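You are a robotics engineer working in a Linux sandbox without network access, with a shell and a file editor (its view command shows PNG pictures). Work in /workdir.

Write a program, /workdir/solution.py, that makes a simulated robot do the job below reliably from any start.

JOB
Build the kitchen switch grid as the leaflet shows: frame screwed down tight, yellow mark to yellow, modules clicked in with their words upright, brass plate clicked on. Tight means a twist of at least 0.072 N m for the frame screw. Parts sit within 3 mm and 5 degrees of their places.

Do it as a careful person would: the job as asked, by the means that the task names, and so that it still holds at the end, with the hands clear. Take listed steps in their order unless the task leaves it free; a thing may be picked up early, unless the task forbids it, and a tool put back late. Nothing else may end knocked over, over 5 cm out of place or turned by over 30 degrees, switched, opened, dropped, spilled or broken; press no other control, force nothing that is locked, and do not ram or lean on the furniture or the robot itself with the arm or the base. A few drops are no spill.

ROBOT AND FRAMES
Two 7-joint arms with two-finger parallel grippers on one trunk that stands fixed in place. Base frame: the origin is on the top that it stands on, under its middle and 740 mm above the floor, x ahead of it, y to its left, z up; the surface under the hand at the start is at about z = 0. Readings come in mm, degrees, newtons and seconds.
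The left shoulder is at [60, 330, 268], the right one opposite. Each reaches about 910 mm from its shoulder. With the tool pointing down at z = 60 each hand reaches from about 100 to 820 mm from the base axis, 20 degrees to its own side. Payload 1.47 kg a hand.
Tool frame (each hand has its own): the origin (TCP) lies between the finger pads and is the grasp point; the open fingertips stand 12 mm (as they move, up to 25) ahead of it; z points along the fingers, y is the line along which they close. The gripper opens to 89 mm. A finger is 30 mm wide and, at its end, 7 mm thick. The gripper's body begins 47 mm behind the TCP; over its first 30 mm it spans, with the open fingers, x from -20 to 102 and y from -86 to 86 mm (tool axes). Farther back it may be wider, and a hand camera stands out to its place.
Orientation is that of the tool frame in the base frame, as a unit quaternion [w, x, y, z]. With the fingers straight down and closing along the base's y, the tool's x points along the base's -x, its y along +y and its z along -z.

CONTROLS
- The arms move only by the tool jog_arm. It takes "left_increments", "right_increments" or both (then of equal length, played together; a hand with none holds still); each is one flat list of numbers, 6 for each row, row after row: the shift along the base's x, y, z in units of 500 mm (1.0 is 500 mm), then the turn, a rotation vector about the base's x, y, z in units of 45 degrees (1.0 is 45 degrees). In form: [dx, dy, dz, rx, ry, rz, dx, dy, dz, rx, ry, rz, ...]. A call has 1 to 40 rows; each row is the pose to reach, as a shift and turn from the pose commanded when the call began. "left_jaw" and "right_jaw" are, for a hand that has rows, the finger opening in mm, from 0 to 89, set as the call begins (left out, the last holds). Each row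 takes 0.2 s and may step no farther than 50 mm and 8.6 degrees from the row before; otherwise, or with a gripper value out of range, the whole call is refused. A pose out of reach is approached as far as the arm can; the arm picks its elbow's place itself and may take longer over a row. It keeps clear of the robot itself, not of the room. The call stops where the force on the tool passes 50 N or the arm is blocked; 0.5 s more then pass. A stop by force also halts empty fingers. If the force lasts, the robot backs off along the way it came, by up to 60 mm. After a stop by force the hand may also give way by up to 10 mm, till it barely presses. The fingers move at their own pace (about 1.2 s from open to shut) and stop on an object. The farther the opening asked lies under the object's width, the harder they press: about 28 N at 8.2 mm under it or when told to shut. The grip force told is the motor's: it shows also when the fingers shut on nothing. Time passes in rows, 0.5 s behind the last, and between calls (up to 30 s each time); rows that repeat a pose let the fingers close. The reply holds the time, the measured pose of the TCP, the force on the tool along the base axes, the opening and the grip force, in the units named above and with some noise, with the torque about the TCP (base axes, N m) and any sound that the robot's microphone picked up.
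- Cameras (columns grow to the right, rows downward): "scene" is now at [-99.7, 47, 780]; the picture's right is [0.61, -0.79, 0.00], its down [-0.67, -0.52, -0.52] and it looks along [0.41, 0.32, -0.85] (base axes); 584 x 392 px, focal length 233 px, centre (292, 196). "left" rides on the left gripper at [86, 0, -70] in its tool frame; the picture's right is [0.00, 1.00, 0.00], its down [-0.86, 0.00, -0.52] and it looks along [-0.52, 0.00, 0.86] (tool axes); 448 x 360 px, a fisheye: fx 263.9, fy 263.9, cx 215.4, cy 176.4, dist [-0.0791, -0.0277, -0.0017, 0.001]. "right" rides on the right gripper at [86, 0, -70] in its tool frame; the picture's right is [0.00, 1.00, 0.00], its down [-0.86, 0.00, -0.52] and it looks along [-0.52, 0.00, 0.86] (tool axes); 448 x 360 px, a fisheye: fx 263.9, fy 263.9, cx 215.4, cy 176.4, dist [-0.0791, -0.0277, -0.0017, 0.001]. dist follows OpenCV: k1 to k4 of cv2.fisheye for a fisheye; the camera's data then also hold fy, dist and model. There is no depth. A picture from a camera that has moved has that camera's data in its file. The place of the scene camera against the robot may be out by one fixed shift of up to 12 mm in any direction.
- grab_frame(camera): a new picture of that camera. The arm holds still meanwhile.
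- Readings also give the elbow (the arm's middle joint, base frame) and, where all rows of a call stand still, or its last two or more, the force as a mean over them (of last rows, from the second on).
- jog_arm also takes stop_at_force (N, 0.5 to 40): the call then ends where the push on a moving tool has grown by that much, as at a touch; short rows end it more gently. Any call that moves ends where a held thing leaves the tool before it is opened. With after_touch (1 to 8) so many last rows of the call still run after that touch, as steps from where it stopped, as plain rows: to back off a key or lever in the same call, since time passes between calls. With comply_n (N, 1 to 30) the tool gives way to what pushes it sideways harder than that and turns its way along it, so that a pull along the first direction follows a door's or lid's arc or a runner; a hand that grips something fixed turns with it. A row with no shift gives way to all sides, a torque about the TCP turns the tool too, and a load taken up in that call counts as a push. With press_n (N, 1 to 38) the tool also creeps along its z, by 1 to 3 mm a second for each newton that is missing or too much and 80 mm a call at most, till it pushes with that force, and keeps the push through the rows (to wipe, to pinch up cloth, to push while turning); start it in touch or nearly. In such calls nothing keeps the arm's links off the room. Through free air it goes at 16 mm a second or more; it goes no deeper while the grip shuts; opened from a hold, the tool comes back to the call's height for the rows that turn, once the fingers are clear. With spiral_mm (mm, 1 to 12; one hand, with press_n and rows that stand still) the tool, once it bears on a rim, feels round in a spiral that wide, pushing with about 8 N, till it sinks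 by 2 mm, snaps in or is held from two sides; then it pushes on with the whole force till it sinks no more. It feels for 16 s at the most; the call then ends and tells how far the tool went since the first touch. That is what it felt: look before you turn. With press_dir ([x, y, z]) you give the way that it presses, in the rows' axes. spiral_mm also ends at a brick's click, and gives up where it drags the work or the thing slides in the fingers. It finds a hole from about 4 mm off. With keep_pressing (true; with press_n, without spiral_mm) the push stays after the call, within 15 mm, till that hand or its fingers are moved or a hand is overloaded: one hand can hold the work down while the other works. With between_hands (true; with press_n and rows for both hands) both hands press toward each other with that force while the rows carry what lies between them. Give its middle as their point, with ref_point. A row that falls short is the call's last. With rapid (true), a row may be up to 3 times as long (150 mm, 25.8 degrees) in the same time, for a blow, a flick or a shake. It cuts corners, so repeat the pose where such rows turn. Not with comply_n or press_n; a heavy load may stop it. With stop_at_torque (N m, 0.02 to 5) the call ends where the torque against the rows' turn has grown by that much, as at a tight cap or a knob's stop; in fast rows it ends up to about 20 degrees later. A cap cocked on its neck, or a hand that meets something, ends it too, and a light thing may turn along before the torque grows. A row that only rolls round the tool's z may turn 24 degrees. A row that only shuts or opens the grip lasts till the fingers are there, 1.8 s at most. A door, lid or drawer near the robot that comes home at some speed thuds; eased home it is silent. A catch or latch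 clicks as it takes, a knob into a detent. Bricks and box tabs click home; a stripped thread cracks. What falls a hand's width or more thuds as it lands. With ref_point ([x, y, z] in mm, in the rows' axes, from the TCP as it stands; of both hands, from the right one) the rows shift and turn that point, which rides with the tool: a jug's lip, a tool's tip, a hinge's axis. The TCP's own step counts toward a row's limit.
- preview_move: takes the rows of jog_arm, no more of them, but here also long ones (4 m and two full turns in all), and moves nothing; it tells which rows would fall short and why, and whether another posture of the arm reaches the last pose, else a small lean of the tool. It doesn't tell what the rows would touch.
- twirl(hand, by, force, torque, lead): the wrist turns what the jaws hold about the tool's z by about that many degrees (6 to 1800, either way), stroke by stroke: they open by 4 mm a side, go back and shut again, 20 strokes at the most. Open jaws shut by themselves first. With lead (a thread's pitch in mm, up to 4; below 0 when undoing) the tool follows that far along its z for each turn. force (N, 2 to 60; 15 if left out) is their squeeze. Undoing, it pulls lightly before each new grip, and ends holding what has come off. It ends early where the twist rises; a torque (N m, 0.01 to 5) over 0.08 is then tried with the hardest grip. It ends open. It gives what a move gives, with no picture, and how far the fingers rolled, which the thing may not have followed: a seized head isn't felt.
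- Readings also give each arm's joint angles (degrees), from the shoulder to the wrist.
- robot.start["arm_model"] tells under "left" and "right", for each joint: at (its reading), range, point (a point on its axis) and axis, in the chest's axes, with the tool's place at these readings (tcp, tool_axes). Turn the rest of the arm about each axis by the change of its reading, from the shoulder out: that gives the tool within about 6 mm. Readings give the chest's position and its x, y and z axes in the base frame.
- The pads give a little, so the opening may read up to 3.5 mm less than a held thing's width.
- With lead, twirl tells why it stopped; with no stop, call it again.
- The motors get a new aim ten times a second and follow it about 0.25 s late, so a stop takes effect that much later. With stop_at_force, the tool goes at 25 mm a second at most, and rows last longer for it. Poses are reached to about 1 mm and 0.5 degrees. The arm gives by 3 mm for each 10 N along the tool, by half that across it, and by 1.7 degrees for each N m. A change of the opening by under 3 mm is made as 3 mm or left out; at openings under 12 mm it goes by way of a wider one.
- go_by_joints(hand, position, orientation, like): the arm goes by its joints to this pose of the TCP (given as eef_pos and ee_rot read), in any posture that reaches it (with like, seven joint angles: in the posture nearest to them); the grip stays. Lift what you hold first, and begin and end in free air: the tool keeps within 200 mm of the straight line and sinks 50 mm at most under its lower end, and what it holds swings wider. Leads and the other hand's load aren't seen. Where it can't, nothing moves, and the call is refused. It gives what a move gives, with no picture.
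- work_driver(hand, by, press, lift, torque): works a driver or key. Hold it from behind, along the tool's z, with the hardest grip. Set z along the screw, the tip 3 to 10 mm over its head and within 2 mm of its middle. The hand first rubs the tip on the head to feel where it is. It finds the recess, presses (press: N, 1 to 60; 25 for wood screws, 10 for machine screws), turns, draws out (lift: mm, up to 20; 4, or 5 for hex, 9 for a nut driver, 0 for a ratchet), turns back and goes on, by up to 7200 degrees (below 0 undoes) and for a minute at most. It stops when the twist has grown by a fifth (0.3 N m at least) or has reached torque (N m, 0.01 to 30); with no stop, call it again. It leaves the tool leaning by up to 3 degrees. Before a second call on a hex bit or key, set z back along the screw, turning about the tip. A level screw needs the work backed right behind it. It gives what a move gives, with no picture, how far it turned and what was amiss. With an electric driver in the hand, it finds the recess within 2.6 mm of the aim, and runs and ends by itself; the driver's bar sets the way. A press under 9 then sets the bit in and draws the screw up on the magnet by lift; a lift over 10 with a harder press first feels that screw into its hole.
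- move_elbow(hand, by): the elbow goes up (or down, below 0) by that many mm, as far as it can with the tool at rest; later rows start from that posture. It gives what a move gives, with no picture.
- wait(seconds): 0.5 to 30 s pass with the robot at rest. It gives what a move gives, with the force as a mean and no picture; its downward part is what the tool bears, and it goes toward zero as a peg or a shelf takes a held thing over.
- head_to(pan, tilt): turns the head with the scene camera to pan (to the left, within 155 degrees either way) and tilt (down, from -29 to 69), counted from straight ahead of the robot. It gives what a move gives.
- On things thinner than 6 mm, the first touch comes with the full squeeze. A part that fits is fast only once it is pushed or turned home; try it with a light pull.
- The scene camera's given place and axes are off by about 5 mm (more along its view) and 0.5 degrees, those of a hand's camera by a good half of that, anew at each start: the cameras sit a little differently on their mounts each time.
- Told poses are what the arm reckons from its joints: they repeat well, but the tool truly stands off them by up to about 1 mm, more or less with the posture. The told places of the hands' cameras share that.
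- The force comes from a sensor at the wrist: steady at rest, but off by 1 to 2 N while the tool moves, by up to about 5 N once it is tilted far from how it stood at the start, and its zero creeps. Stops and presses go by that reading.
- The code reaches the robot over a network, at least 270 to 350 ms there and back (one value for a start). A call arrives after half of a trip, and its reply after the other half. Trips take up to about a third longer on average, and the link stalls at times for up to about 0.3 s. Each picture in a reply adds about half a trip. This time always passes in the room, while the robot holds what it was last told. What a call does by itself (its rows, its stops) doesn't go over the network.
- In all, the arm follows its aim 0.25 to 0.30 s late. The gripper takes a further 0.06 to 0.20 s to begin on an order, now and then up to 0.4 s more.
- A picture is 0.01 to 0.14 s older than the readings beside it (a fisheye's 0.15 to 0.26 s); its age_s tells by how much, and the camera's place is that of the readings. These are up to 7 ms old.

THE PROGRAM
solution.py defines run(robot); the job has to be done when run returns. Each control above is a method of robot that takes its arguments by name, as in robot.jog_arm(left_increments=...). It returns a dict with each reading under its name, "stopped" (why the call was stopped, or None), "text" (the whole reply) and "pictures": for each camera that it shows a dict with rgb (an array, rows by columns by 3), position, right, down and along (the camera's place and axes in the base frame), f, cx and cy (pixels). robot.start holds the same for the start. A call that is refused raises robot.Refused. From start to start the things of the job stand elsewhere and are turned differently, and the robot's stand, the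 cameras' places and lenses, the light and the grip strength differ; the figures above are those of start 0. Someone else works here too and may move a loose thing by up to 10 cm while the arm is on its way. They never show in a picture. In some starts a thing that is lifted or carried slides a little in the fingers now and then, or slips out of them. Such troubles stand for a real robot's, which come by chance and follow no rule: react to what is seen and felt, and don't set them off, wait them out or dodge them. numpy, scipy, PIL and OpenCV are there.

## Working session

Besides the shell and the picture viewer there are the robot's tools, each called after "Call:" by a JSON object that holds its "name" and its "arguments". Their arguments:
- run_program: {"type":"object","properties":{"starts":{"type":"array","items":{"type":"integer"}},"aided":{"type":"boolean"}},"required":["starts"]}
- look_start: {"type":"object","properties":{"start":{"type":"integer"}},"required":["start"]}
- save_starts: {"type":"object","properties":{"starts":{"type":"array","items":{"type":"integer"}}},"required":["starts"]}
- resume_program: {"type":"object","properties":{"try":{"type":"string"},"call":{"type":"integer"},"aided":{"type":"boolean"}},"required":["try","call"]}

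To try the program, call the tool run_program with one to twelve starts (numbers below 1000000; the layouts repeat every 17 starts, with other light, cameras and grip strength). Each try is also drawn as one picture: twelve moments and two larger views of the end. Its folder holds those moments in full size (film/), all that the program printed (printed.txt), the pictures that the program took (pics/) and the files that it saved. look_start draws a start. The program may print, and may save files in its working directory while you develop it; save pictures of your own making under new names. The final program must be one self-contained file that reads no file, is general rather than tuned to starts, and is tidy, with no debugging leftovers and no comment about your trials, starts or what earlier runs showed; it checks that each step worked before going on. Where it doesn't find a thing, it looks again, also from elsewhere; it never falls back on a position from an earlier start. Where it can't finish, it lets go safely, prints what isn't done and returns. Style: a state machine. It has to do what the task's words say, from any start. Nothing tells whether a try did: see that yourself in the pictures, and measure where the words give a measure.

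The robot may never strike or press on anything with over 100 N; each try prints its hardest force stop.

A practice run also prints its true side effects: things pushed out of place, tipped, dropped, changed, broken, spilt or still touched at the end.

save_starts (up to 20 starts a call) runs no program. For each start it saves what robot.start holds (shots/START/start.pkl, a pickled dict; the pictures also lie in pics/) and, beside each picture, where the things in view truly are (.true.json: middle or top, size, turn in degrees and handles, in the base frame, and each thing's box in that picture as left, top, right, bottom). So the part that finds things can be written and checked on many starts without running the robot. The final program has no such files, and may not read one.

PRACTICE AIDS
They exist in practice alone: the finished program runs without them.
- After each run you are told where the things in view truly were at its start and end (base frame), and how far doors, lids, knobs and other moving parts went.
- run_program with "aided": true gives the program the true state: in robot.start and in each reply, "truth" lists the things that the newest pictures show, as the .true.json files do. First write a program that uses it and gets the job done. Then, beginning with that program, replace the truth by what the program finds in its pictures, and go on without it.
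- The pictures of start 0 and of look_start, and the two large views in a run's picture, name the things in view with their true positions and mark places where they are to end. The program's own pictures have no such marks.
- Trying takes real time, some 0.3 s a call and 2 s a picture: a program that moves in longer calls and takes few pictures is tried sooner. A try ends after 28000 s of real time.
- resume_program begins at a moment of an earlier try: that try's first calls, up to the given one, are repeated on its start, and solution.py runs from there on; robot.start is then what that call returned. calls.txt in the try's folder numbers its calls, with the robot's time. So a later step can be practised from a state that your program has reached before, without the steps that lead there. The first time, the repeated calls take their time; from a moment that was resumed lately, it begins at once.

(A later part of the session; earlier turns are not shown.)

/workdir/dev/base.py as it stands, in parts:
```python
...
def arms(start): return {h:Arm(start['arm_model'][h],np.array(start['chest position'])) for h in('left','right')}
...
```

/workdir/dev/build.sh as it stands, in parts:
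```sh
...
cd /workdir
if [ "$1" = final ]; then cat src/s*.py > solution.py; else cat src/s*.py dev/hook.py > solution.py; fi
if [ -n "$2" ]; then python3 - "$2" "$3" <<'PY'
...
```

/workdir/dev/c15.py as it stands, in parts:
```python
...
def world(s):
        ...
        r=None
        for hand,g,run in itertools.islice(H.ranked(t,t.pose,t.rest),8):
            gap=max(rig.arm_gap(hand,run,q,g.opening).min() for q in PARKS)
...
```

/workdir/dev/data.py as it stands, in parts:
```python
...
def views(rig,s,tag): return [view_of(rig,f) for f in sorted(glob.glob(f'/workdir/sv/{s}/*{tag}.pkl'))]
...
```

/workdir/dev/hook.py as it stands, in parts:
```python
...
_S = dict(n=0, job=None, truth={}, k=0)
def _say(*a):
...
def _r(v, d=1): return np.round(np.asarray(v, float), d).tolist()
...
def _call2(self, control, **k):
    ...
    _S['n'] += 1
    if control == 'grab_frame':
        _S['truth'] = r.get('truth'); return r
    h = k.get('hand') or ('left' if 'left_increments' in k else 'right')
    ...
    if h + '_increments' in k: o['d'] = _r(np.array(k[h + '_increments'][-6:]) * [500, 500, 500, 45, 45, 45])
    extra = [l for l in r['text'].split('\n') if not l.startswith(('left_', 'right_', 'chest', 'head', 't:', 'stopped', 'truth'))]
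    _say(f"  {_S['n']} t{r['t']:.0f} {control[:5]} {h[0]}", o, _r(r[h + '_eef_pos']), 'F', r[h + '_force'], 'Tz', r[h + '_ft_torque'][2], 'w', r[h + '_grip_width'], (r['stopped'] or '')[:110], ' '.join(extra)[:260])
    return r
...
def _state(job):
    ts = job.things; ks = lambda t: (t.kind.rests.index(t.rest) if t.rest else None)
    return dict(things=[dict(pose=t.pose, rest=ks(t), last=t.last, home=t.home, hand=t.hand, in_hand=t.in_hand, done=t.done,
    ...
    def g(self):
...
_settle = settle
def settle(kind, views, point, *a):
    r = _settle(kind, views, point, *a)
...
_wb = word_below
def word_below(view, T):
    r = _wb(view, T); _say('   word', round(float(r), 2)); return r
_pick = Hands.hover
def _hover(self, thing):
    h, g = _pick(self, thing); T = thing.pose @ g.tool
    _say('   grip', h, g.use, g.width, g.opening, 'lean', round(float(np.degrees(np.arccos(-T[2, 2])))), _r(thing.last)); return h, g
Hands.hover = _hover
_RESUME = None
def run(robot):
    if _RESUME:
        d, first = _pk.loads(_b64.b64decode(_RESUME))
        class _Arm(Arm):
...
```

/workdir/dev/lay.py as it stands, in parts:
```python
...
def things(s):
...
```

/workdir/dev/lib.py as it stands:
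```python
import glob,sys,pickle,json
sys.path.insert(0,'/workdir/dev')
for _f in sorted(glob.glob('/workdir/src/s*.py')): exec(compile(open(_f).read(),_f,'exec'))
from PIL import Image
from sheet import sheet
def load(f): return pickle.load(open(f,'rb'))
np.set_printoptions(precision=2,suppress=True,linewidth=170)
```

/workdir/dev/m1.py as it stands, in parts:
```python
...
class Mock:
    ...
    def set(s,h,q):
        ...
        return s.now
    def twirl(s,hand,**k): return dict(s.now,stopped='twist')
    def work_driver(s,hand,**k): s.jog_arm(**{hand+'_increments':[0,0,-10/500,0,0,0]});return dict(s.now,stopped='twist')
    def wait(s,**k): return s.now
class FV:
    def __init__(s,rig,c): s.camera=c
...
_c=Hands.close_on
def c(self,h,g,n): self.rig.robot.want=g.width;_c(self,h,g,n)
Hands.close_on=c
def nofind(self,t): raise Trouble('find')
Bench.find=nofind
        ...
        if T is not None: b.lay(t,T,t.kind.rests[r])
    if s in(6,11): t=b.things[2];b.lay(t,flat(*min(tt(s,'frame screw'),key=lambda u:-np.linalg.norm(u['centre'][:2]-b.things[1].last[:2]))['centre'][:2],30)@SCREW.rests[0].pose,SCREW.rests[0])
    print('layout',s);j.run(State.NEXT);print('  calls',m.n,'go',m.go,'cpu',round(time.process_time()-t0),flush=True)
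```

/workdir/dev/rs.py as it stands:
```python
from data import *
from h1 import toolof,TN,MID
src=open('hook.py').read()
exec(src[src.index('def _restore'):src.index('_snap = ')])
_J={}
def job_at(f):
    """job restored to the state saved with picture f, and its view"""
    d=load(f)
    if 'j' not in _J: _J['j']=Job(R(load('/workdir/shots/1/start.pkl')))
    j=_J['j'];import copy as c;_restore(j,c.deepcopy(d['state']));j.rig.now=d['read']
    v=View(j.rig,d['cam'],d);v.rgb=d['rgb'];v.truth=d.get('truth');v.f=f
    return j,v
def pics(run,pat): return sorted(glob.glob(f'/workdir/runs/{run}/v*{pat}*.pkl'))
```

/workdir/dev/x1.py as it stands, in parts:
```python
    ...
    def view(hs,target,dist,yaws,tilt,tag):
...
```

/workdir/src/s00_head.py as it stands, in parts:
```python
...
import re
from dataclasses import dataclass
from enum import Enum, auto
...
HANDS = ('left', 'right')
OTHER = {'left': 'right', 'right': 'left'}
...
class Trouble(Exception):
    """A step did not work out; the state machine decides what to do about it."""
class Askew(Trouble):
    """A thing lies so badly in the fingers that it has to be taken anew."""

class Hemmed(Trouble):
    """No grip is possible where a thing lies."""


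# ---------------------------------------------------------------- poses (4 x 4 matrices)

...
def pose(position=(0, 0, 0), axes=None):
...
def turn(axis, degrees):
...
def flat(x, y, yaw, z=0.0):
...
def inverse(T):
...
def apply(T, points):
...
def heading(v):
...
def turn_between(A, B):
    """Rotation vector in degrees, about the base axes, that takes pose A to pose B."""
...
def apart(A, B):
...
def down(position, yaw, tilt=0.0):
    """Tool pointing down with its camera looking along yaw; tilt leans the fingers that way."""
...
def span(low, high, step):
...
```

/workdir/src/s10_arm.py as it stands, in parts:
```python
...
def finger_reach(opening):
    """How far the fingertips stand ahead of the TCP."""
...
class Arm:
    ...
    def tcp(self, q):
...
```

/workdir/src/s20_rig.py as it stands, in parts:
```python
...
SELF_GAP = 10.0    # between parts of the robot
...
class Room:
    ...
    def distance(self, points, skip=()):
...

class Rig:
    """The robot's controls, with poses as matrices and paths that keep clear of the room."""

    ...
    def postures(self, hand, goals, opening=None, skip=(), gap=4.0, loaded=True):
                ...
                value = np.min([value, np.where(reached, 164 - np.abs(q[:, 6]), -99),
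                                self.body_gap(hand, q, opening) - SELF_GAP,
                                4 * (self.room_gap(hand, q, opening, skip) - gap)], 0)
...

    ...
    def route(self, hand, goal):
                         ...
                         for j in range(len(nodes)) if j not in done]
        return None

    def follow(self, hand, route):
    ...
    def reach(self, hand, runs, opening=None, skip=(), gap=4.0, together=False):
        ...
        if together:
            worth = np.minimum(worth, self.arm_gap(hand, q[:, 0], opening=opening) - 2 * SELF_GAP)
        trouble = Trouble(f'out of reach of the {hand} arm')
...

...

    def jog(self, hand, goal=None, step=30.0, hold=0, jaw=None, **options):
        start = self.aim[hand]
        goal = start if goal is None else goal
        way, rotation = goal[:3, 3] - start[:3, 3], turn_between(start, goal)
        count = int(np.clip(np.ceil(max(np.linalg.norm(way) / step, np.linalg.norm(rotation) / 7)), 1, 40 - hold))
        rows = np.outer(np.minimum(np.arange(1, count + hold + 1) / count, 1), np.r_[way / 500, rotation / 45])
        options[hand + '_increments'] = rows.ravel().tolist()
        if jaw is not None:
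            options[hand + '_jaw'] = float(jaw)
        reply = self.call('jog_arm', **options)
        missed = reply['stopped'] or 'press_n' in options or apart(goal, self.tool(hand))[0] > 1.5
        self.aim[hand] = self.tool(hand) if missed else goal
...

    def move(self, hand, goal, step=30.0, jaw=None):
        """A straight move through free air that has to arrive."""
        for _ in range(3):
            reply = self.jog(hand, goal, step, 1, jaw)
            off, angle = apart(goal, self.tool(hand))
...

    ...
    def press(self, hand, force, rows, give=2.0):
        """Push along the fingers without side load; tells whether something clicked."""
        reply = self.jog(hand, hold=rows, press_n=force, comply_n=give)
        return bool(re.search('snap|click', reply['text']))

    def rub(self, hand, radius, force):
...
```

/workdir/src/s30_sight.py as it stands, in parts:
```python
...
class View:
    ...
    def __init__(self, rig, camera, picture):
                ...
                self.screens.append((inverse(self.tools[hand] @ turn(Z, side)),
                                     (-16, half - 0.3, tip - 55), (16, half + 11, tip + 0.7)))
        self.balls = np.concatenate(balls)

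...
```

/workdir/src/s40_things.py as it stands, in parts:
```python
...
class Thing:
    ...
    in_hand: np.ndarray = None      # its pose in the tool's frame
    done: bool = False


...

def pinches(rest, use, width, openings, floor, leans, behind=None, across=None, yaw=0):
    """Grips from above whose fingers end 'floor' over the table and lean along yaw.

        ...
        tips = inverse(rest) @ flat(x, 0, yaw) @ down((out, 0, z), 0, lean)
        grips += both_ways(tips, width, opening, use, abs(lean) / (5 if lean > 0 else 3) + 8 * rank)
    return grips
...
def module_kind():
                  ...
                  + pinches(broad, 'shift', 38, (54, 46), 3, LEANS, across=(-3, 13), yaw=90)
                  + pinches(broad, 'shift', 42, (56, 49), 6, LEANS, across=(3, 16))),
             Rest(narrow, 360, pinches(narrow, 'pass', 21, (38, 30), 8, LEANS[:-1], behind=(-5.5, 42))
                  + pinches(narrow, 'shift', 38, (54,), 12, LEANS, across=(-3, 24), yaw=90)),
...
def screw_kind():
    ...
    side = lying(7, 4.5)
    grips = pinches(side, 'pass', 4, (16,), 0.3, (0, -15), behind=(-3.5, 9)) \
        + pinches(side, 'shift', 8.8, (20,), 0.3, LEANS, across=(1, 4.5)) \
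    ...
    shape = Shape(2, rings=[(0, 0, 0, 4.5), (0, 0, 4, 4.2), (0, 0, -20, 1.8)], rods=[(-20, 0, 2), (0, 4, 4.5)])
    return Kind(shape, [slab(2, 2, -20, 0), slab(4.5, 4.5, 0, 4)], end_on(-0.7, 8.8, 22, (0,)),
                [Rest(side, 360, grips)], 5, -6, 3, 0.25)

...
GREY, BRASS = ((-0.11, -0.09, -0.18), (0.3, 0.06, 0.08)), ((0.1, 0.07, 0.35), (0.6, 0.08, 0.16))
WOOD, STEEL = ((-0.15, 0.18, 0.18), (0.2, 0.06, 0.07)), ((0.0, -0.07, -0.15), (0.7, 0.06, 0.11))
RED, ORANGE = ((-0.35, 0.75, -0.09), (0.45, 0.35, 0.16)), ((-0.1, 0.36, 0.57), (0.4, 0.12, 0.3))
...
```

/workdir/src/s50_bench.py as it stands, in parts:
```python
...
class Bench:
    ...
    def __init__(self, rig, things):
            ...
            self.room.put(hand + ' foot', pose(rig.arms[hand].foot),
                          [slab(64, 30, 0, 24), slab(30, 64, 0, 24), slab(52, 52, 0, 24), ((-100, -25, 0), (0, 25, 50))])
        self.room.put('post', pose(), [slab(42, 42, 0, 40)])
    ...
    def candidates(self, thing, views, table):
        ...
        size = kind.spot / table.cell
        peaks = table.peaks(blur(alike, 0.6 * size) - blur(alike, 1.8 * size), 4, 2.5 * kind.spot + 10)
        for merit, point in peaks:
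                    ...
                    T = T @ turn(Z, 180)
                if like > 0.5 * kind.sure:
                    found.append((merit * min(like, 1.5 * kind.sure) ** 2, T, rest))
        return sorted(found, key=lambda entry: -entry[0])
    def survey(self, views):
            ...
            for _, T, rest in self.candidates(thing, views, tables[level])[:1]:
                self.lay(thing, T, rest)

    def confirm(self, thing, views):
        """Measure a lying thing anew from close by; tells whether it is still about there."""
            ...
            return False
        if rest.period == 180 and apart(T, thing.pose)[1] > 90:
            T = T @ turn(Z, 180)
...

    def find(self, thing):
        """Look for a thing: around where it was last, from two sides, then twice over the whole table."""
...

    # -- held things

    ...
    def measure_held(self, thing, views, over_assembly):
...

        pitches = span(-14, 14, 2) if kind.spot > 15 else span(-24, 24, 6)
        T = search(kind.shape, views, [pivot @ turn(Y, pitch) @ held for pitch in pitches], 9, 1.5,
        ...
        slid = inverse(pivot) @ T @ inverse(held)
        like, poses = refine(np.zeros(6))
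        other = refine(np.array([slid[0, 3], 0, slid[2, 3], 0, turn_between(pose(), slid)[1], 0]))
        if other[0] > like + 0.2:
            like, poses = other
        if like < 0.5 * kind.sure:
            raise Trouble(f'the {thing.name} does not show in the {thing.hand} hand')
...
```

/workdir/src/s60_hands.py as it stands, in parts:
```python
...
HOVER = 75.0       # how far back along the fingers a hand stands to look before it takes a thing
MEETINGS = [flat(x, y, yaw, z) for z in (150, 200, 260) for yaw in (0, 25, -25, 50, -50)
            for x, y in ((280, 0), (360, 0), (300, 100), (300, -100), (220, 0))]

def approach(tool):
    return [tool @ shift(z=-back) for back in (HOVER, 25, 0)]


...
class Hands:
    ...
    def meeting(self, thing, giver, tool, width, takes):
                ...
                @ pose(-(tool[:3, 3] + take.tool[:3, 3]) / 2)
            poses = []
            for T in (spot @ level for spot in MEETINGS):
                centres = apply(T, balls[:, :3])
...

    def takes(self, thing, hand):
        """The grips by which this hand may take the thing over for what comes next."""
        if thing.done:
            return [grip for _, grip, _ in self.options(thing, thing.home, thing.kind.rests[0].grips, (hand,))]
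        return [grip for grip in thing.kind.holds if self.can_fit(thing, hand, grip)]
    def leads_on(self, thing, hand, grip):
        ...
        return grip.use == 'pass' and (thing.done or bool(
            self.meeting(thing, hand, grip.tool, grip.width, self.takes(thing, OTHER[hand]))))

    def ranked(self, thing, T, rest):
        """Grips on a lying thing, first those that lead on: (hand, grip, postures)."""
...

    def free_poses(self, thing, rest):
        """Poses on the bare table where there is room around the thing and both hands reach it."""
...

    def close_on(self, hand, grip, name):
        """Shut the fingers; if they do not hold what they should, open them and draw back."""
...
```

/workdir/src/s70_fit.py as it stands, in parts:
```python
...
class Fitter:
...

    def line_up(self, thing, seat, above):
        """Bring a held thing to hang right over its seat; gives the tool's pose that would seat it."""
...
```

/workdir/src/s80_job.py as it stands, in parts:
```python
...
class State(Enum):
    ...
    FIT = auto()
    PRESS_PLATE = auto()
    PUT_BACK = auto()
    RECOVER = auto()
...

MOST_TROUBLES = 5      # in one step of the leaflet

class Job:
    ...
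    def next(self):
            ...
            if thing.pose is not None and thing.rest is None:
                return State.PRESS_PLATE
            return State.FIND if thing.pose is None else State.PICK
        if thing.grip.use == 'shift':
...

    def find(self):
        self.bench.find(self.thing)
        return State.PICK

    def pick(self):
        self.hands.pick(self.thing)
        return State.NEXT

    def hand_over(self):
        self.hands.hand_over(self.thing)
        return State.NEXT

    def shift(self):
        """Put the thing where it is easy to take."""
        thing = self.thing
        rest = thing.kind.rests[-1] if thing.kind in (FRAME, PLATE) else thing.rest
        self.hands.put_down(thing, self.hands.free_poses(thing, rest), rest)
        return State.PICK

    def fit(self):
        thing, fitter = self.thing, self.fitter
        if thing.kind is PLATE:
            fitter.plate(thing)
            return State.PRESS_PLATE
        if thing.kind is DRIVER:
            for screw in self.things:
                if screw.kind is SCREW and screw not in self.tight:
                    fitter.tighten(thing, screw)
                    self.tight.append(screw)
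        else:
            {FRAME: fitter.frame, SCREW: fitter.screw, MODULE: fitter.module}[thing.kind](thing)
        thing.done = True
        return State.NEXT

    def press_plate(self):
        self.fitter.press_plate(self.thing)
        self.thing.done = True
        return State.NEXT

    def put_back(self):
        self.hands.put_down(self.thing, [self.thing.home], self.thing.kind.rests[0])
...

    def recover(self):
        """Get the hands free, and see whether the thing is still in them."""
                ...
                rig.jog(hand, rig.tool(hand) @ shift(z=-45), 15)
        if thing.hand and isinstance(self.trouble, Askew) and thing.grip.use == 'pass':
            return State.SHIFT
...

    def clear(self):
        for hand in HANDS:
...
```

```bash
cd /workdir; cat > dev/ed.py <<'E'
def sub(f,*pairs):
    p='/workdir/'+f if '/' in f else __import__('glob').glob(f'/workdir/src/{f}*.py')[0]
    s=open(p).read()
    for a,b in zip(pairs[::2],pairs[1::2]):
        assert s.count(a)==1,(f,s.count(a),a[:70])
        s=s.replace(a,b)
    open(p,'w').write(s)
def between(f,a,b,new):
    p=__import__('glob').glob(f'/workdir/src/{f}*.py')[0];s=open(p).read()
    assert s.count(a)==1,(f,a);i=s.index(a);k=len(s) if b is None else s.index(b,i)
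    open(p,'w').write(s[:i]+new+s[k:])
E
mkdir -p old && cp -r src old/src027; cd dev; python3 - <<'E'
from ed import *
sub('s00','''class Hemmed(Trouble):
    """No grip is possible where a thing lies."""


''','')
sub('dev/hook.py',"np.arccos(-T[2, 2])","np.arccos(min(1, -T[2, 2]))",
 "extra = [l for l in r['text'].split('\\n') if not l.startswith(('left_', 'right_', 'chest', 'head', 't:', 'stopped', 'truth'))]",
 "extra = [l for l in r['text'].split('\\n') if not l.startswith(('left_', 'right_', 'chest', 'head', 't:', 'stopped', 'truth', 'stops so', 'left joints', 'right joints'))]",
 "    if control == 'grab_frame':\n","    if control == 'preview_move':\n        _say(f\"  {_S['n']} preview\", r['text'][:200]); return r\n    if control == 'grab_frame':\n")
sub('s20',"self.body_gap(hand, q, opening) - SELF_GAP,","(self.body_gap(hand, q, opening) - SELF_GAP) / 2.5,",
"worth = np.minimum(worth, self.arm_gap(hand, q[:, 0], opening=opening) - 2 * SELF_GAP)","worth = np.minimum(worth, (self.arm_gap(hand, q[:, 0], opening=opening) - 3 * SELF_GAP) / 4)",
'''    def jog(self, hand, goal=None, step=30.0, hold=0, jaw=None, **options):
        start = self.aim[hand]
        goal = start if goal is None else goal
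        way, rotation = goal[:3, 3] - start[:3, 3], turn_between(start, goal)
        count = int(np.clip(np.ceil(max(np.linalg.norm(way) / step, np.linalg.norm(rotation) / 7)), 1, 40 - hold))
        rows = np.outer(np.minimum(np.arange(1, count + hold + 1) / count, 1), np.r_[way / 500, rotation / 45])
        options[hand + '_increments'] = rows.ravel().tolist()
        if jaw is not None:
            options[hand + '_jaw'] = float(jaw)
        reply = self.call('jog_arm', **options)
''','''    def rows(self, hand, goal, step, hold=0):
        start = self.aim[hand]
        way, rotation = goal[:3, 3] - start[:3, 3], turn_between(start, goal)
        count = int(np.clip(np.ceil(max(np.linalg.norm(way) / step, np.linalg.norm(rotation) / 7)), 1, 40 - hold))
        rows = np.outer(np.minimum(np.arange(1, count + hold + 1) / count, 1), np.r_[way / 500, rotation / 45])
        return {hand + '_increments': rows.ravel().tolist()}

    def allows(self, hand, goal):
        """Whether the robot would make this straight move in full."""
        return 'fall short' not in self.call('preview_move', **self.rows(hand, goal, 25))['text']

    def jog(self, hand, goal=None, step=30.0, hold=0, jaw=None, **options):
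        goal = self.aim[hand] if goal is None else goal
        if jaw is not None:
            options[hand + '_jaw'] = float(jaw)
        reply = self.call('jog_arm', **self.rows(hand, goal, step, hold), **options)
''',
"    def move(self, hand, goal, step=30.0, jaw=None):","    def move(self, hand, goal, step=30.0):",
"reply = self.jog(hand, goal, step, 1, jaw)","reply = self.jog(hand, goal, step, 1)",
'''        reply = self.jog(hand, hold=rows, press_n=force, comply_n=give)
        return bool(re.search('snap|click', reply['text']))
''','''        return clicks(self.jog(hand, hold=rows, press_n=force, comply_n=give))
''',
'''class Rig:
''','''def clicks(reply):
    return bool(re.search('snap|click', reply['text']))


class Rig:
''')
sub('s30',"(-16, half - 0.3, tip - 55)","(-16, half - 0.3 if half > 3 else 0, tip - 55)")
sub('s40',"behind=(-3.5, 9))","behind=(-6.5, 9))","end_on(-0.7, 8.8, 22, (0,)),\n                [Rest(side, 360, grips)], 5, -6, 3, 0.25)","end_on(-1.5, 8.8, 22, (0,)),\n                [Rest(side, 360, grips)], 5, -6, 3, 0.16)",
"+ pinches(broad, 'shift', 42, (56, 49), 6, LEANS, across=(3, 16))),","+ pinches(broad, 'shift', 42, (56, 49), 6, LEANS, across=(3, 16))\n                  + pinches(broad, 'shift', 42, (56,), 21.5, LEANS[:1], across=(0, 24), cost=30)),",
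"across=None, yaw=0):","across=None, yaw=0, cost=0):",
"abs(lean) / (5 if lean > 0 else 3) + 8 * rank)","cost + abs(lean) / (5 if lean > 0 else 3) + 8 * rank)",
"((0.0, -0.07, -0.15), (0.7, 0.06, 0.11))","((-0.1, -0.06, -0.12), (0.7, 0.07, 0.1))",
"    done: bool = False\n","    failed: tuple = ()              # the (hand, grip) pairs that have not worked where it lies\n    done: bool = False\n")
sub('s50',"[slab(64, 30, 0, 24), slab(30, 64, 0, 24), slab(52, 52, 0, 24), ((-100, -25, 0), (0, 25, 50))])","[slab(66, 36, 0, 24), slab(36, 66, 0, 24), slab(55, 55, 0, 24), ((-100, -25, 0), (0, 25, 50))])",
"blur(alike, 1.8 * size), 4, 2.5 * kind.spot + 10)","blur(alike, 1.8 * size), 4 + 4 * (kind is SCREW), 2.5 * kind.spot + 10)",
"if like > 0.5 * kind.sure:\n                    found.append((merit * min(like, 1.5 * kind.sure) ** 2, T, rest))","if like > 0.5 * kind.sure:\n                    found.append((merit * min(like, 1.5 * kind.sure) ** 2, T, rest))",
'''        if thing.kind is FRAME and yellowness(views, T, FRAME_MARK) < -0.2 \\
                or thing.kind is MODULE and T[2, 2] > 0.9 and word_below(views[0], T) < 0:
''','''        if thing.kind is FRAME and yellowness(views, T, FRAME_MARK) < -0.2:
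''',
'''        like, poses = refine(np.zeros(6))
''','''        like, poses = refine(np.zeros(6))
''')
between('s50','def word_below','def settle','''def word_below(view, T):
    """Log ratio of print at the lower and upper end of a module's face: above 0 if its word is upright."""
    ink = []
    for side in (-1, 1):
        spots = [[(x, side * y, 12.5) for x in span(-7, 7, 0.35)] for y in span(10.5, 13, 0.5)]
        tone = np.log(sample(view.image, view.project(apply(T, spots)))).mean(2)
        ink.append(np.median(np.abs(tone[:, 3:] - tone[:, :-3]).mean(0)))
    return np.log(ink[0] / ink[1])


''')
E
python3 h2.py; python3 - <<'E'
import sys;sys.path.insert(0,'/workdir/dev')
from rs import *
for run in ('027_start1','027_start5'):
    o=[]
    for a in [f for f in pics(run,'_fit') if 'screw' not in f and 'frame' not in f and 'brass' not in f]:
        j,va=job_at(a);t=j.thing
        if va.camera!=t.hand: continue
        T=j.rig.tool(t.hand)@t.in_hand
        o.append((t.name[:6],[round(float(word_below(va,T@shift(dx,0,dz))),1) for dx,dz in ((0,0),(2,0),(-2,0),(0,2))]))
    print(o)
E
```

```text
[('oven s', [2.2, 2.3, 2.2, 2.1]), ('hob sw', [1.5, 1.7, 1.5, 1.6]), ('fridge', [-1.2, -1.1, -1.5, -1.0])]
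[('oven s', [1.6, 1.4, 1.2, 1.3]), ('hob sw', [2.1, 2.2, 1.6, 1.9]), ('fridge', [1.3, 1.4, 1.0, 1.0]), ('neon', [-0.6, -0.5, -0.4, -0.3]), ('neon', [-0.8, -1.0, -0.9, -0.6]), ('middle', [-1.3, -1.4, -1.3, -1.0]), ('middle', [-0.8, -1.0, -0.9, -0.6]), ('right ', [-0.4, -0.6, -0.7, -0.7])]
```

```bash
cd /workdir/dev; (python3 c14.py 0 1 2 3 4 5 6 7 8 > o1.txt 2>&1 &  python3 c14.py 9 10 11 12 13 14 15 16 > o2.txt 2>&1; wait); cat o1.txt o2.txt | sed 's/True box.*\] \[[^]]*\]\( |\| [0-9]*$\)/\1/' | cut -c1-200
```

```text
0  20
1  | screwdriver r0 [ 5.  2. -1.] 20
2  20
3  20
4  21
5  20
6  | right screw 273 | screwdriver r0 [ 4.  3. -1.] 22
7  22
8  | screwdriver r0 [ 5.  2. -1.] 22
9  19
10  23
11  | oven switch r0 [ -3. -17. -81.] 21
12  19
13  22
14  20
15  21
16  22
```

```bash
cd /workdir/dev; cat > h9.py <<'E'
from c15 import *
for s in map(int,sys.argv[1:]):
    rig,b,H=world(s);V=views(rig,s,'survey')+views(rig,s,'box')
    for t in b.things[1:3]: b.forget(t)
    tab=b.chart(V,3);t=b.things[1];tr=np.array([q['centre'] for q in tt(s,'frame screw')])
    al=closeness(tab.colour,STEEL)*(tab.weight>0.02);al*=b.room.distance(tab.points)>2;o=[]
    for a,p in tab.peaks(blur(al,2)-blur(al,6),8,22):
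        near=best_views(V,p,3);like,T,r=settle(SCREW,near,p,7)
        ring=[apply(T@inverse(r.pose),(-8+19*np.cos(x),12*np.sin(x),0)) for x in np.radians(range(0,360,15))]
        cl=np.mean([np.linalg.norm(sample(v.field,v.project(np.array(ring))),axis=1).mean() for v in near])
        o.append(f"{'*' if np.linalg.norm(tr-p,axis=1).min()<14 else ''}{a:.2f}/{like:.2f}/{cl:.2f}")
    print(s,' '.join(o),flush=True)
E
(python3 h9.py 0 1 2 3 4 5 6 7 8 > o1.txt 2>&1 &  python3 h9.py 9 10 11 12 13 14 15 16 > o2.txt 2>&1; wait); cat o1.txt o2.txt
```

```text
0 *0.33/0.27/0.22 *0.30/0.31/0.17 0.29/0.09/0.15 0.23/0.12/0.22 0.22/0.22/0.41 0.22/0.13/0.29 0.21/0.11/0.23 0.18/0.24/0.40
1 *0.40/0.23/0.29 *0.36/0.24/0.21 0.26/0.09/0.16 0.23/0.11/0.13 0.12/0.23/0.56 *0.12/0.19/0.30 0.08/0.19/0.26 0.08/0.14/0.24
2 *0.37/0.28/0.19 *0.33/0.26/0.17 0.30/0.12/0.15 0.20/0.08/0.10 0.11/0.11/0.15 0.10/0.26/0.42 0.07/0.24/0.47 0.07/0.22/0.37
3 *0.32/0.40/0.26 0.31/0.11/0.30 *0.28/0.25/0.24 0.25/0.07/0.09 0.21/0.23/0.45 0.18/0.17/0.41 0.17/0.13/0.31 0.16/0.22/0.52
4 0.36/0.15/0.37 *0.34/0.29/0.26 *0.32/0.33/0.22 0.18/0.05/0.07 0.15/0.18/0.40 0.14/0.16/0.43 0.12/0.20/0.38 0.10/0.11/0.23
5 *0.38/0.25/0.20 *0.36/0.20/0.29 0.27/0.09/0.19 0.23/0.11/0.20 0.14/0.19/0.46 0.12/0.16/0.35 0.11/0.19/0.43 0.11/0.17/0.29
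6 *0.39/0.20/0.18 0.28/0.09/0.17 *0.27/0.15/0.27 0.18/0.19/0.39 0.15/0.21/0.49 0.15/0.17/0.32 0.14/0.12/0.28 0.14/0.23/0.31
7 *0.39/0.30/0.20 *0.39/0.31/0.18 0.28/0.12/0.28 0.26/0.18/0.30 0.14/0.18/0.41 0.14/0.06/0.13 0.14/0.19/0.24 0.14/0.18/0.62
8 *0.41/0.32/0.13 *0.37/0.26/0.17 0.19/0.09/0.19 0.18/0.12/0.41 0.17/0.18/0.44 0.15/0.16/0.33 0.15/0.12/0.17 0.14/0.10/0.29
9 0.40/0.21/0.42 *0.39/0.25/0.36 *0.34/0.31/0.19 0.24/0.08/0.13 0.21/0.10/0.14 0.10/0.16/0.57 0.09/0.19/0.59 0.09/0.11/0.27
10 *0.37/0.29/0.16 *0.35/0.30/0.25 0.34/0.09/0.19 0.15/0.19/0.33 0.15/0.11/0.17 0.15/0.14/0.28 0.15/0.08/0.18 0.14/0.07/0.20
11 *0.29/0.26/0.28 0.24/0.09/0.11 *0.17/0.30/0.24 0.17/0.10/0.13 0.11/0.18/0.34 0.10/0.10/0.34 0.10/0.08/0.24 *0.09/0.21/0.28
12 *0.43/0.25/0.17 *0.38/0.24/0.15 0.32/0.12/0.28 0.23/0.06/0.06 0.15/0.13/0.24 0.13/0.12/0.33 0.11/0.27/0.46 0.11/0.13/0.37
13 *0.43/0.25/0.24 0.35/0.13/0.37 *0.30/0.33/0.25 0.25/0.19/0.40 0.20/0.11/0.30 0.19/0.10/0.32 0.18/0.23/0.38 0.16/0.07/0.28
14 *0.42/0.27/0.24 *0.33/0.30/0.18 0.32/0.14/0.34 0.16/0.19/0.30 0.11/0.24/0.32 0.11/0.11/0.28 0.11/0.18/0.29 0.09/0.22/0.41
15 *0.40/0.22/0.17 0.29/0.10/0.13 0.26/0.08/0.12 *0.26/0.20/0.19 0.24/0.09/0.18 0.21/0.20/0.46 0.20/0.18/0.33 0.18/0.18/0.28
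16 *0.35/0.33/0.16 *0.34/0.27/0.31 0.30/0.11/0.36 0.19/0.26/0.42 0.14/0.12/0.46 0.12/0.17/0.43 0.12/0.16/0.51 0.12/0.15/0.34
```

```bash
cd /workdir/dev; python3 - <<'E'
from ed import *
sub('s50',"found.append((merit * min(like, 1.5 * kind.sure) ** 2, T, rest))","found.append((merit * min(like, 2 * kind.sure), T, rest))")
between('s50','    def find(self, thing):','    # -- held things','''    def find(self, thing, doubted=None):
        """Look for a thing: around where it was last, from two sides, then twice over the whole table.

        What shows at a doubted point is passed over till the last look.
        """
        searches = [(None, 0), (None, 70)]
        if thing.last is not None and doubted is None:
            searches = [(thing.last * (1, 1, 0), 0), (thing.last * (1, 1, 0), 120)] + searches
        for count, (around, offset) in enumerate(searches, 1):
            views = self.sweep(offset) if around is None else \\
                self.look(around, 300, yaws=np.array([0, 60, -60, 110, -110, 180]) + offset)
            for _, T, rest in self.candidates(thing, views, self.chart(views, thing.kind.level, around))[:3]:
                middle = apply(T, (0, 0, thing.kind.middle))
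                if doubted is not None and count < len(searches) and np.linalg.norm(middle - doubted) < 25:
                    continue
                self.lay(thing, T, rest)
                distance = 130 + 2 * thing.kind.spot
                if self.confirm(thing, self.look(middle, distance, -10) or self.look(middle, 260, 0)):
                    return
        raise Trouble(f'the {thing.name} is nowhere to be seen')

    def see_seated(self, thing, hand):
        """Check from above that the frame or the plate is at its seat; gives its pose."""
        seat = self.seats(thing.kind, thing.seat)[0]
        for look in (lambda: [self.snap(hand)], lambda: self.look(seat[:3, 3], 240, -10, (90, -90, 45, -45))):
            views = look()
            T = fit(thing.kind.shape, views, seat, freedoms(2, 2, 1, 1, 1, 1), (6, 3, 2, 1.5)) if views else seat
            if likeness(thing.kind.shape, views, T)[0] > thing.kind.sure and np.less(apart(T, seat), (3.5, 2)).all():
                return flat(*T[:2, 3], heading(T[:3, 0]), seat[2, 3])
        raise Trouble(f'the {thing.name} does not sit in its place')

''')
between('s50',"        pitches = span(-14, 14, 2)","        if like < 0.5 * kind.sure:",'''        like, poses = refine(np.zeros(6))
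        if over_assembly or kind is not SCREW:    # a screw's head alone does not tell a tilt from a slide
            pitches = span(-14, 14, 2) if kind.spot > 15 else span(-24, 24, 6)
            T = search(kind.shape, views, [pivot @ turn(Y, pitch) @ held for pitch in pitches], 9, 1.5,
                       freedoms(2, 1, 2, 0.5, 4, 0.5, axes=held[:3, :3].T), plane=(tool[:3, 0], tool[:3, 2]))[1]
            slid = inverse(pivot) @ T @ inverse(held)
            other = refine(np.array([slid[0, 3], 0, slid[2, 3], 0, turn_between(pose(), slid)[1], 0]))
            if other[0] > like + 0.2:
                like, poses = other
''')
sub('s50',"        self.lay(thing, T, rest)\n        return True\n","        if apart(T, thing.pose)[0] > 15:\n            thing.failed = ()\n        self.lay(thing, T, rest)\n        return True\n")

# ---- hands
between('s60','MEETINGS =','\n\ndef approach','''MEETINGS = [(x, y, z, yaw) for z in (150, 200, 260) for yaw in (0, 25, -25, 50, -50)
            for x, y in ((280, 0), (360, 0), (300, 100), (300, -100), (220, 0), (190, 0), (240, 70), (240, -70))]
''')
between('s60',"            poses = []\n","        return None\n",'''            poses, risks = [], []
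            for x, y, z, yaw in MEETINGS:
                T = flat(x, y, yaw, z) @ level
                centres = apply(T, balls[:, :3])
                if (np.minimum(rig.room.distance(centres, (thing.name,)), centres[:, 2]) - balls[:, 3]).min() > 45:
                    poses.append(T)
                    risks.append(max(0, 50 - rig.room.distance(np.array([x, y, 15.0]), (thing.name,))) / 30 + z / 100)
            gives, worth = rig.postures(giver, [approach(T @ tool)[::-2] for T in poses], width, gap=25, loaded=False)
            comes, more = rig.postures(taker, [approach(T @ take.tool)[::2] for T in poses], take.opening, gap=25)
            worth = np.minimum(np.minimum(worth, more), 12)
            for i in np.argsort(risks - worth, kind='stable')[:15]:    # low and over the bare table, if it may be
                if worth[i] > 0 and rig.arm_gap(taker, comes[i, 0], gives[i, 0], take.opening)[0] > SELF_GAP:
                    return take, gives[i], comes[i]
''')
sub('s60','''    def takes(self, thing, hand):
        """The grips by which this hand may take the thing over for what comes next."""
        if thing.done:
''','''    def takes(self, thing, hand, use):
        """The grips by which this hand may take the thing over, to 'fit' it or to 'pass' it back to its place."""
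        if use == 'pass':
''',"self.takes(thing, OTHER[hand]))))","self.takes(thing, OTHER[hand], 'fit'))))")
between('s60','    def ranked','    def free_poses','''    def ranked(self, thing):
        """Grips on a lying thing, first the untried ones that lead on: (hand, grip, postures, whether it leads on)."""
        later, last = [], []
        for hand, grip, run in self.options(thing, thing.pose, thing.rest.grips):
            if (hand, grip) in thing.failed:
                last.append((hand, grip, run, False))
            elif self.leads_on(thing, hand, grip):
                yield hand, grip, run, True
            else:
                later.append((hand, grip, run, False))
        yield from later + last

''')
between('s60','    def close_on',None,'''    def close_on(self, hand, grip, name, tries=1):
        """Shut the fingers.  Too wide or too narrow a hold tells that they are in too far or not far enough."""
        for left in reversed(range(tries)):
            width = self.rig.jaws(hand, 0)
            if width > 2 and abs(width - grip.width) < (6 if grip.use == 'shift' else 2):
                return
            self.rig.jaws(hand, grip.opening)
            if left:
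                self.rig.touch(hand, self.rig.tool(hand) @ shift(z=2.5 * np.sign(grip.width - width)), 4)
        self.withdraw(hand)
        raise Trouble(f'the fingers close to {width:.1f} mm on the {name}')

    def hover(self, thing):
        """Bring a hand over a lying thing, ready for the best grip that it can get to."""
        for hand, grip, run, leads_on in itertools.islice(self.ranked(thing), 8):
            try:
                self.rig.travel(hand, run, grip.opening)
            except Trouble:
                continue
            self.rig.jaws(hand, grip.opening)
            if self.rig.allows(hand, thing.pose @ grip.tool):
                return hand, grip, leads_on
            thing.failed += ((hand, grip),)
        thing.failed += (None,) * 3
        raise Trouble(f'no hand gets at the {thing.name}')

    def pick(self, thing):
        rig = self.rig
        for _ in range(3):
            hand, grip, leads_on = self.hover(thing)
            planned = thing.pose
            if not self.bench.confirm(thing, [self.bench.snap(hand)]):
                raise Trouble(f'the {thing.name} is not where it was')
            if grip in thing.rest.grips and np.less(apart(planned, thing.pose), (20, 20)).all() \\
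                    and self.options(thing, thing.pose, [grip], (hand,)):
                break
        else:
            raise Trouble(f'the {thing.name} looks different each time')
        goal = thing.pose @ grip.tool
        thing.failed += ((hand, grip),)
        if apart(planned, thing.pose)[0] > 3:
            rig.move(hand, goal @ shift(z=-HOVER))
        rig.move(hand, goal @ shift(z=-35))
        if thing.kind is SCREW:
            rig.touch(hand, goal @ shift(z=-8))
            rig.touch(hand, goal @ shift(z=3), 2, 1)
        else:
            rig.touch(hand, goal)
        if rig.over(hand, goal) > 4:
            self.withdraw(hand)
            raise Trouble(f'the fingers land on something at the {thing.name}')
        self.close_on(hand, grip, thing.name)
        if thing.home is None:
            thing.home = thing.pose
        thing.failed = ()
        self.hold(thing, hand, grip if leads_on else replace(grip, use='shift'))
        rig.move(hand, shift(z=25) @ goal @ shift(z=-45), 15)

    def hand_over(self, thing):
        """Pass a thing that was picked up on to the hand that fits it, or back again."""
        rig, bench, giver, taker = self.rig, self.bench, thing.hand, OTHER[thing.hand]
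        takes = self.takes(thing, taker, 'pass' if thing.grip.use == 'fit' else 'fit')
        plan = self.meeting(thing, giver, inverse(thing.in_hand), thing.grip.width, takes)
        if not plan:
            raise Askew(f'the hands cannot pass the {thing.name}')
        take, gives, comes = plan
        rig.jaws(taker, take.opening)
        rig.travel(giver, gives)
        rig.travel(taker, comes, together=True)
        T = bench.measure_held(thing, [bench.snap(giver), bench.snap(taker)], False)[1] @ rig.tool(giver) @ thing.in_hand
        if hands_gap(inverse(thing.in_hand), thing.grip.width, take.tool, take.width) < -1:
            raise Askew(f'the {thing.name} has slid in the fingers')
        goal = T @ take.tool
        rig.move(taker, goal @ shift(z=10 - HOVER))
        if rig.touch(taker, goal, 4, 4):
            rig.jog(taker, rig.tool(taker) @ shift(z=-2))
        if apart(goal, rig.tool(taker))[0] > 5:
            self.withdraw(taker)
            raise Trouble(f'the fingers meet something at the {thing.name}')
        self.close_on(taker, take, thing.name, tries=3)
        self.let_go(thing)
        self.hold(thing, taker, take)
        self.withdraw(giver)

    def put_down(self, thing, poses, rest):
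        """Set a held thing down at the first of these poses that the hand reaches, and look how it lies."""
        rig, hand = self.rig, thing.hand
        tools = [T @ inverse(thing.in_hand) for T in poses]
        i = rig.reach(hand, [[shift(z=25) @ T @ shift(z=-45), shift(z=15) @ T] for T in tools], thing.grip.opening,
                      (thing.name + ' rest',), gap=1.0)
        rig.move(hand, shift(z=15) @ tools[i])
        rig.touch(hand, shift(z=-6) @ tools[i], 2.5, 1.5)
        self.let_go(thing)
        self.bench.lay(thing, poses[i], rest)
        self.withdraw(hand)
        self.bench.confirm(thing, [self.bench.snap(hand)])

    def set_aside(self, thing, places=()):
        """Put a held thing down where it is easy to take, unless one of the given places will do."""
        if thing.kind is DRIVER and thing.grip.use == 'fit':
            self.hand_over(thing)
        rest = thing.rest
        if thing.grip.use == 'fit' or thing.kind in (FRAME, PLATE):
            rest = Rest(shift(z=-np.min(thing.kind.bulk, (0, 1))[2]), 360, [])
        self.put_down(thing, list(places) + self.free_poses(thing, rest), rest)
''')
sub('s00',"from dataclasses import dataclass","from dataclasses import dataclass, replace")
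sub('s50',"        if rest.period == 180 and apart(T, thing.pose)[1] > 90:","        if rest.period == 180 and apart(T, thing.pose)[1] > 90:")

# ---- fitter
between('s70','    def line_up',None,'''    def come_over(self, thing, seat, above):
        """Carry a held thing to some way over its seat; gives the pose of the seat that suits the arm."""
        rig, bench, hand = self.rig, self.bench, thing.hand
        outward = bench.box[:3, 3] - rig.arms[hand].foot
        seats = sorted(bench.seats(thing.kind, seat), key=lambda T: -outward @ (T @ inverse(thing.in_hand))[:3, 0])
        runs = [[shift(z=z) @ T @ inverse(thing.in_hand) for z in (above + 35, 0)] for T in seats]
        if rig.postures(hand, runs, skip=bench.built())[1].max() <= 0:
            raise Askew(f'the {hand} hand cannot fit the {thing.name} from this grip')
        seat = seats[rig.reach(hand, runs, skip=bench.built())]
        rig.move(hand, shift(z=above + 6) @ seat @ inverse(thing.in_hand))
        return seat

    def line_up(self, thing, place, above):
        """Bring a held thing to hang right over its seat; gives the tool's pose that would seat it."""
        rig, bench, hand = self.rig, self.bench, thing.hand
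        seat = self.come_over(thing, place, above)
        own = bench.snap(hand)
        if thing.kind is MODULE and word_below(own, rig.tool(hand) @ thing.in_hand) < -0.15:
            thing.in_hand = thing.in_hand @ turn(Z, 180)
            seat = self.come_over(thing, place, above)
            own = bench.snap(hand)
        goal = seat @ inverse(thing.in_hand)
        for again in range(3):
            views = [bench.snap(hand) if again else own] + self.side_view(hand, apply(seat, (0, 0, 15)))
            off = bench.measure_held(thing, views, True)[0]
            before, goal = goal, off @ seat @ inverse(thing.in_hand)
            if -goal[2, 2] < np.cos(np.radians(20)):
                raise Askew(f'the {thing.name} sits askew in the fingers')
            if not rig.allows(hand, shift(z=-12) @ goal):
                rig.park(OTHER[hand], rig.joints(hand))
            rig.move(hand, shift(z=above) @ goal, 10)
            if np.less(apart(before, goal), (4, 3)).all():
                break
        return goal

    def feel_in(self, thing, goal, force, inside, stuck):
        """Lower a thing to a touch; feel round if it then stands more than 'inside' over its seat."""
        rig, hand = self.rig, thing.hand
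        rig.touch(hand, shift(z=-4) @ goal, 3, 1.5)
        if rig.over(hand, goal) > inside:
            rig.jog(hand, hold=2, press_n=force, spiral_mm=3, press_dir=[0, 0, -1])
        if rig.over(hand, goal) > stuck:
            rig.ease(hand)
            self.hands.withdraw(hand, 40)
            raise Trouble(f'the {thing.name} does not go into its place')

    def click_home(self, hand, goal):
        """Press ever harder till it clicks, with all that the arm may give if need be."""
        rig = self.rig
        clicked = any(rig.press(hand, force, rows, give) for force, rows, give
                      in ((5, 3, 2), (14, 8, 2), (26, 8, 3), (38, 8, 3), (38, 8, 1.5)))
        for _ in range(0 if clicked else 3):
            reply = rig.jog(hand, rig.tool(hand) @ shift(z=1.2), hold=2, comply_n=2)
            clicked = clicks(reply)
            if clicked or reply['stopped']:
                break
        return clicked and rig.over(hand, goal) < 3

    def stand_over(self, point, opening, yaws):
        """Bring the nearer hand, empty, over a point of the assembly; gives it and its pose with the tips there."""
        rig, tips = self.rig, point + finger_reach(opening) * Z
        trouble = None
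        for hand in sorted(HANDS, key=lambda h: np.linalg.norm(rig.tool(h)[:3, 3] - tips)):
            rig.jaws(hand, opening)
            goals = sorted((down(tips, yaw) for yaw in yaws), key=lambda T: apart(T, rig.tool(hand))[1])
            try:
                goal = goals[rig.reach(hand, [[shift(z=35) @ T, T] for T in goals], skip=self.bench.built())]
                rig.move(hand, shift(z=14) @ goal)
                return hand, goal
            except Trouble as refusal:
                trouble = refusal
        raise trouble

    def frame(self, thing):
        hand = thing.hand
        self.feel_in(thing, self.line_up(thing, thing.seat, 20), 6, 2, 2.5)
        self.rig.ease(hand)
        self.hands.let_go(thing)
        self.hands.withdraw(hand, 110)
        self.bench.frame = self.bench.see_seated(thing, hand)
        self.bench.lay(thing, self.bench.frame)

    def screw(self, thing):
        """Feel the screw into its hole."""
        goal = self.line_up(thing, thing.seat, 27)
        self.feel_in(thing, goal, 3, 4.5, 12)
        self.rig.ease(thing.hand)
        self.bench.lay(thing, goal @ thing.in_hand)
        self.hands.let_go(thing, 20)

    def run_down(self, screw):
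        """Turn a screw that stands in its hole down with the fingers."""
        rig = self.rig
        hand = min(HANDS, key=lambda h: np.linalg.norm(rig.tool(h)[:3, 3] - screw.last))
        goal = down(screw.pose[:3, 3] + finger_reach(20) * Z, heading(-rig.tool(hand)[:3, 0]))
        if apart(goal, rig.tool(hand))[0] < 20:
            rig.move(hand, shift(z=8) @ goal, 3)
        else:
            hand, goal = self.stand_over(screw.pose[:3, 3], 20, range(0, 360, 45))
        rig.touch(hand, shift(z=-4) @ goal, 2, 1)
        goal = shift(z=rig.over(hand, goal)) @ goal
        rig.move(hand, shift(z=3) @ goal)
        if abs(rig.jaws(hand, 0) - screw.grip.width) > 2:
            rig.jaws(hand, 20)
            self.hands.withdraw(hand, 40)
            self.bench.forget(screw)
            raise Trouble(f'the {screw.name} does not stand in its hole')
        for lead in (PITCH, PITCH / 10, PITCH / 10, PITCH / 10):    # lower down the fingers would meet the frame
            why = rig.call('twirl', hand=hand, by=950, force=15, lead=lead)['stopped'] or ''
            rig.aim[hand] = rig.tool(hand)
            if any(float(twist) > 0.04 for twist in re.findall(r'([\\d.]+) N m', why)):
                break
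            rig.move(hand, shift(z=1.3) @ goal)
        self.hands.withdraw(hand, 40)

    def tighten(self, driver, screw):
        rig, hand = self.rig, driver.hand
        for _ in range(4):
            goal = self.line_up(driver, np.add(screw.seat, (0, 0, 4)), 8)
            reply = rig.call('work_driver', hand=hand, by=2400, press=10, lift=4, torque=TIGHT)
            rig.aim[hand], low = rig.tool(hand), rig.over(hand, goal) < 2.5
            rig.move(hand, shift(z=30) @ rig.tool(hand), 10)
            if 'twist' in (reply['stopped'] or '') and low:
                return
        raise Trouble(f'the {screw.name} does not come tight')

    def module(self, thing):
        rig, hand = self.rig, thing.hand
        goal = self.line_up(thing, thing.seat, 28)
        self.feel_in(thing, goal, 8, 18, 18)
        clicked = self.click_home(hand, goal)
        rig.ease(hand)
        if not clicked and not (rig.touch(hand, shift(z=8) @ rig.tool(hand), 4) and rig.over(hand, goal) < 3):
            self.hands.withdraw(hand, 40)
            raise Trouble(f'the {thing.name} does not click in')
        self.hands.let_go(thing, 42)
        self.bench.lay(thing, self.bench.seats(MODULE, thing.seat)[0])
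        self.hands.withdraw(hand)

    def plate(self, thing):
        """Let the plate down over the modules' heads."""
        hand = thing.hand
        goal = self.line_up(thing, thing.seat, 24)
        self.rig.touch(hand, goal, 3, 1)
        self.hands.let_go(thing, 44)
        self.bench.lay(thing, goal @ thing.in_hand)
        self.hands.withdraw(hand, 40)

    def press_plate(self, thing):
        """Push on the plate's middle with shut fingers; rub it round first if it lies on the heads."""
        rig, frame = self.rig, self.bench.frame
        hand, goal = self.stand_over(apply(frame, thing.seat), 0, heading(frame[:3, 0]) + np.array([0, 180]))
        rig.touch(hand, shift(z=-2) @ goal, 3, 1)
        rig.press(hand, 4, 3)
        for radius in (1.0, 2.0, 3.0):
            if rig.over(hand, goal) > 4:
                rig.rub(hand, radius, 5)
        clicked = rig.over(hand, goal) < 4 and self.click_home(hand, goal)
        self.hands.withdraw(hand, 110)
        if not clicked:
            raise Trouble('the plate does not click on')
        self.bench.see_seated(thing, hand)
''')

# ---- job
sub('s80',"    PRESS_PLATE = auto()\n","    SECURE = auto()\n",
"                return State.PRESS_PLATE\n            return State.FIND","                return State.SECURE\n            return State.FIND",
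"MOST_TROUBLES = 5 ","MOST_TROUBLES = 8 ")
between('s80','    def find(self):','    def recover','''    def find(self):
        thing = self.thing
        self.bench.find(thing, thing.last if len(thing.failed) >= 3 else None)
        thing.failed = ()
        return State.PICK

    def pick(self):
        self.hands.pick(self.thing)
        return State.NEXT

    def hand_over(self):
        self.hands.hand_over(self.thing)
        return State.NEXT

    def shift(self):
        self.hands.set_aside(self.thing)
        return State.NEXT

    def fit(self):
        thing, fitter = self.thing, self.fitter
        if thing.kind is DRIVER:
            for screw in self.things:
                if screw.kind is SCREW and screw not in self.tight:
                    fitter.tighten(thing, screw)
                    self.tight.append(screw)
        else:
            {FRAME: fitter.frame, SCREW: fitter.screw, MODULE: fitter.module, PLATE: fitter.plate}[thing.kind](thing)
        thing.done = thing.kind not in (SCREW, PLATE)
        return State.NEXT

    def secure(self):
        """Fasten a screw or the plate, which the hand has only put in place."""
        (self.fitter.run_down if self.thing.kind is SCREW else self.fitter.press_plate)(self.thing)
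        self.thing.done = True
        return State.NEXT

    def put_back(self):
        self.hands.set_aside(self.thing, [self.thing.home])
        return State.NEXT

''')
between('s80',"        if thing.hand and isinstance(self.trouble, Askew)","    def clear(self)",'''        if thing.hand and (isinstance(self.trouble, Askew) or self.troubles % 3 == 0):
            return State.SHIFT
        if thing.rest and len(thing.failed) >= 3:
            self.bench.forget(thing)
        return State.NEXT

    def give_up(self):
        """Put down what is held."""
        if self.thing and self.hands.holds(self.thing):
            self.hands.set_aside(self.thing, [self.thing.home] * (self.thing.kind is DRIVER))
        return State.CLEAR

''')
sub('dev/hook.py',"    h, g = _pick(self, thing); T","    h, g, l = _pick(self, thing); T","_r(thing.last)); return h, g","_r(thing.last), l); return h, g, l",
"ks = lambda t: (t.kind.rests.index(t.rest) if t.rest else None)","ks = lambda t: (t.kind.rests.index(t.rest) if t.rest in t.kind.rests else None)")
sub('dev/m1.py',"    def wait(s,**k): return s.now","    def wait(s,**k): return s.now\n    def preview_move(s,**k): return dict(text='ok',stopped=None)",
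"stopped='twist')\n    def work","stopped='twist 0.1 N m')\n    def work",
"def c(self,h,g,n): self.rig.robot.want=g.width;_c(self,h,g,n)","def c(self,h,g,n,**k): self.rig.robot.want=g.width;_c(self,h,g,n)\n_rd=Fitter.run_down\ndef rd(self,s):\n    j=self.rig.jaws;self.rig.jaws=lambda h,o:j(h,o or 8.8);_rd(self,s);self.rig.jaws=j\nFitter.run_down=rd\n_mt=Hands.meeting\ndef mt(self,*a):\n    r=_mt(self,*a);self.rig.robot.meet=r and self.rig.arms[a[1]].tcp(r[1][0])[:3,3].round();return r\nHands.meeting=mt\n_ho=Hands.hand_over\ndef ho(self,t): _ho(self,t);M.append(tuple(self.rig.robot.meet.astype(int).tolist()))\nHands.hand_over=ho;M=[]",
"def nofind(self,t)","def nofind(self,t,d)",
"    if s in(6,11):","    if s in(6,):",
"'cpu',round(time.process_time()-t0),flush=True)","'cpu',round(time.process_time()-t0),b.box[:2,3].round(),sorted(set(M)),flush=True);M.clear()")
E
sed -i 's/for hand,g,run in itertools.islice(H.ranked(t,t.pose,t.rest),8)/for hand,g,run,l in itertools.islice(H.ranked(t),8)/' c15.py
(python3 m1.py 0 1 2 3 4 5 6 7 8 > o1.txt 2>&1 &  python3 m1.py 9 10 11 12 13 14 15 16 > o2.txt 2>&1; wait); cat o1.txt o2.txt | cut -c1-220
```

```text
Still running in the background as job /tmp/bash_jobs.1000/29462ff6bf16 (pid 6151).
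```

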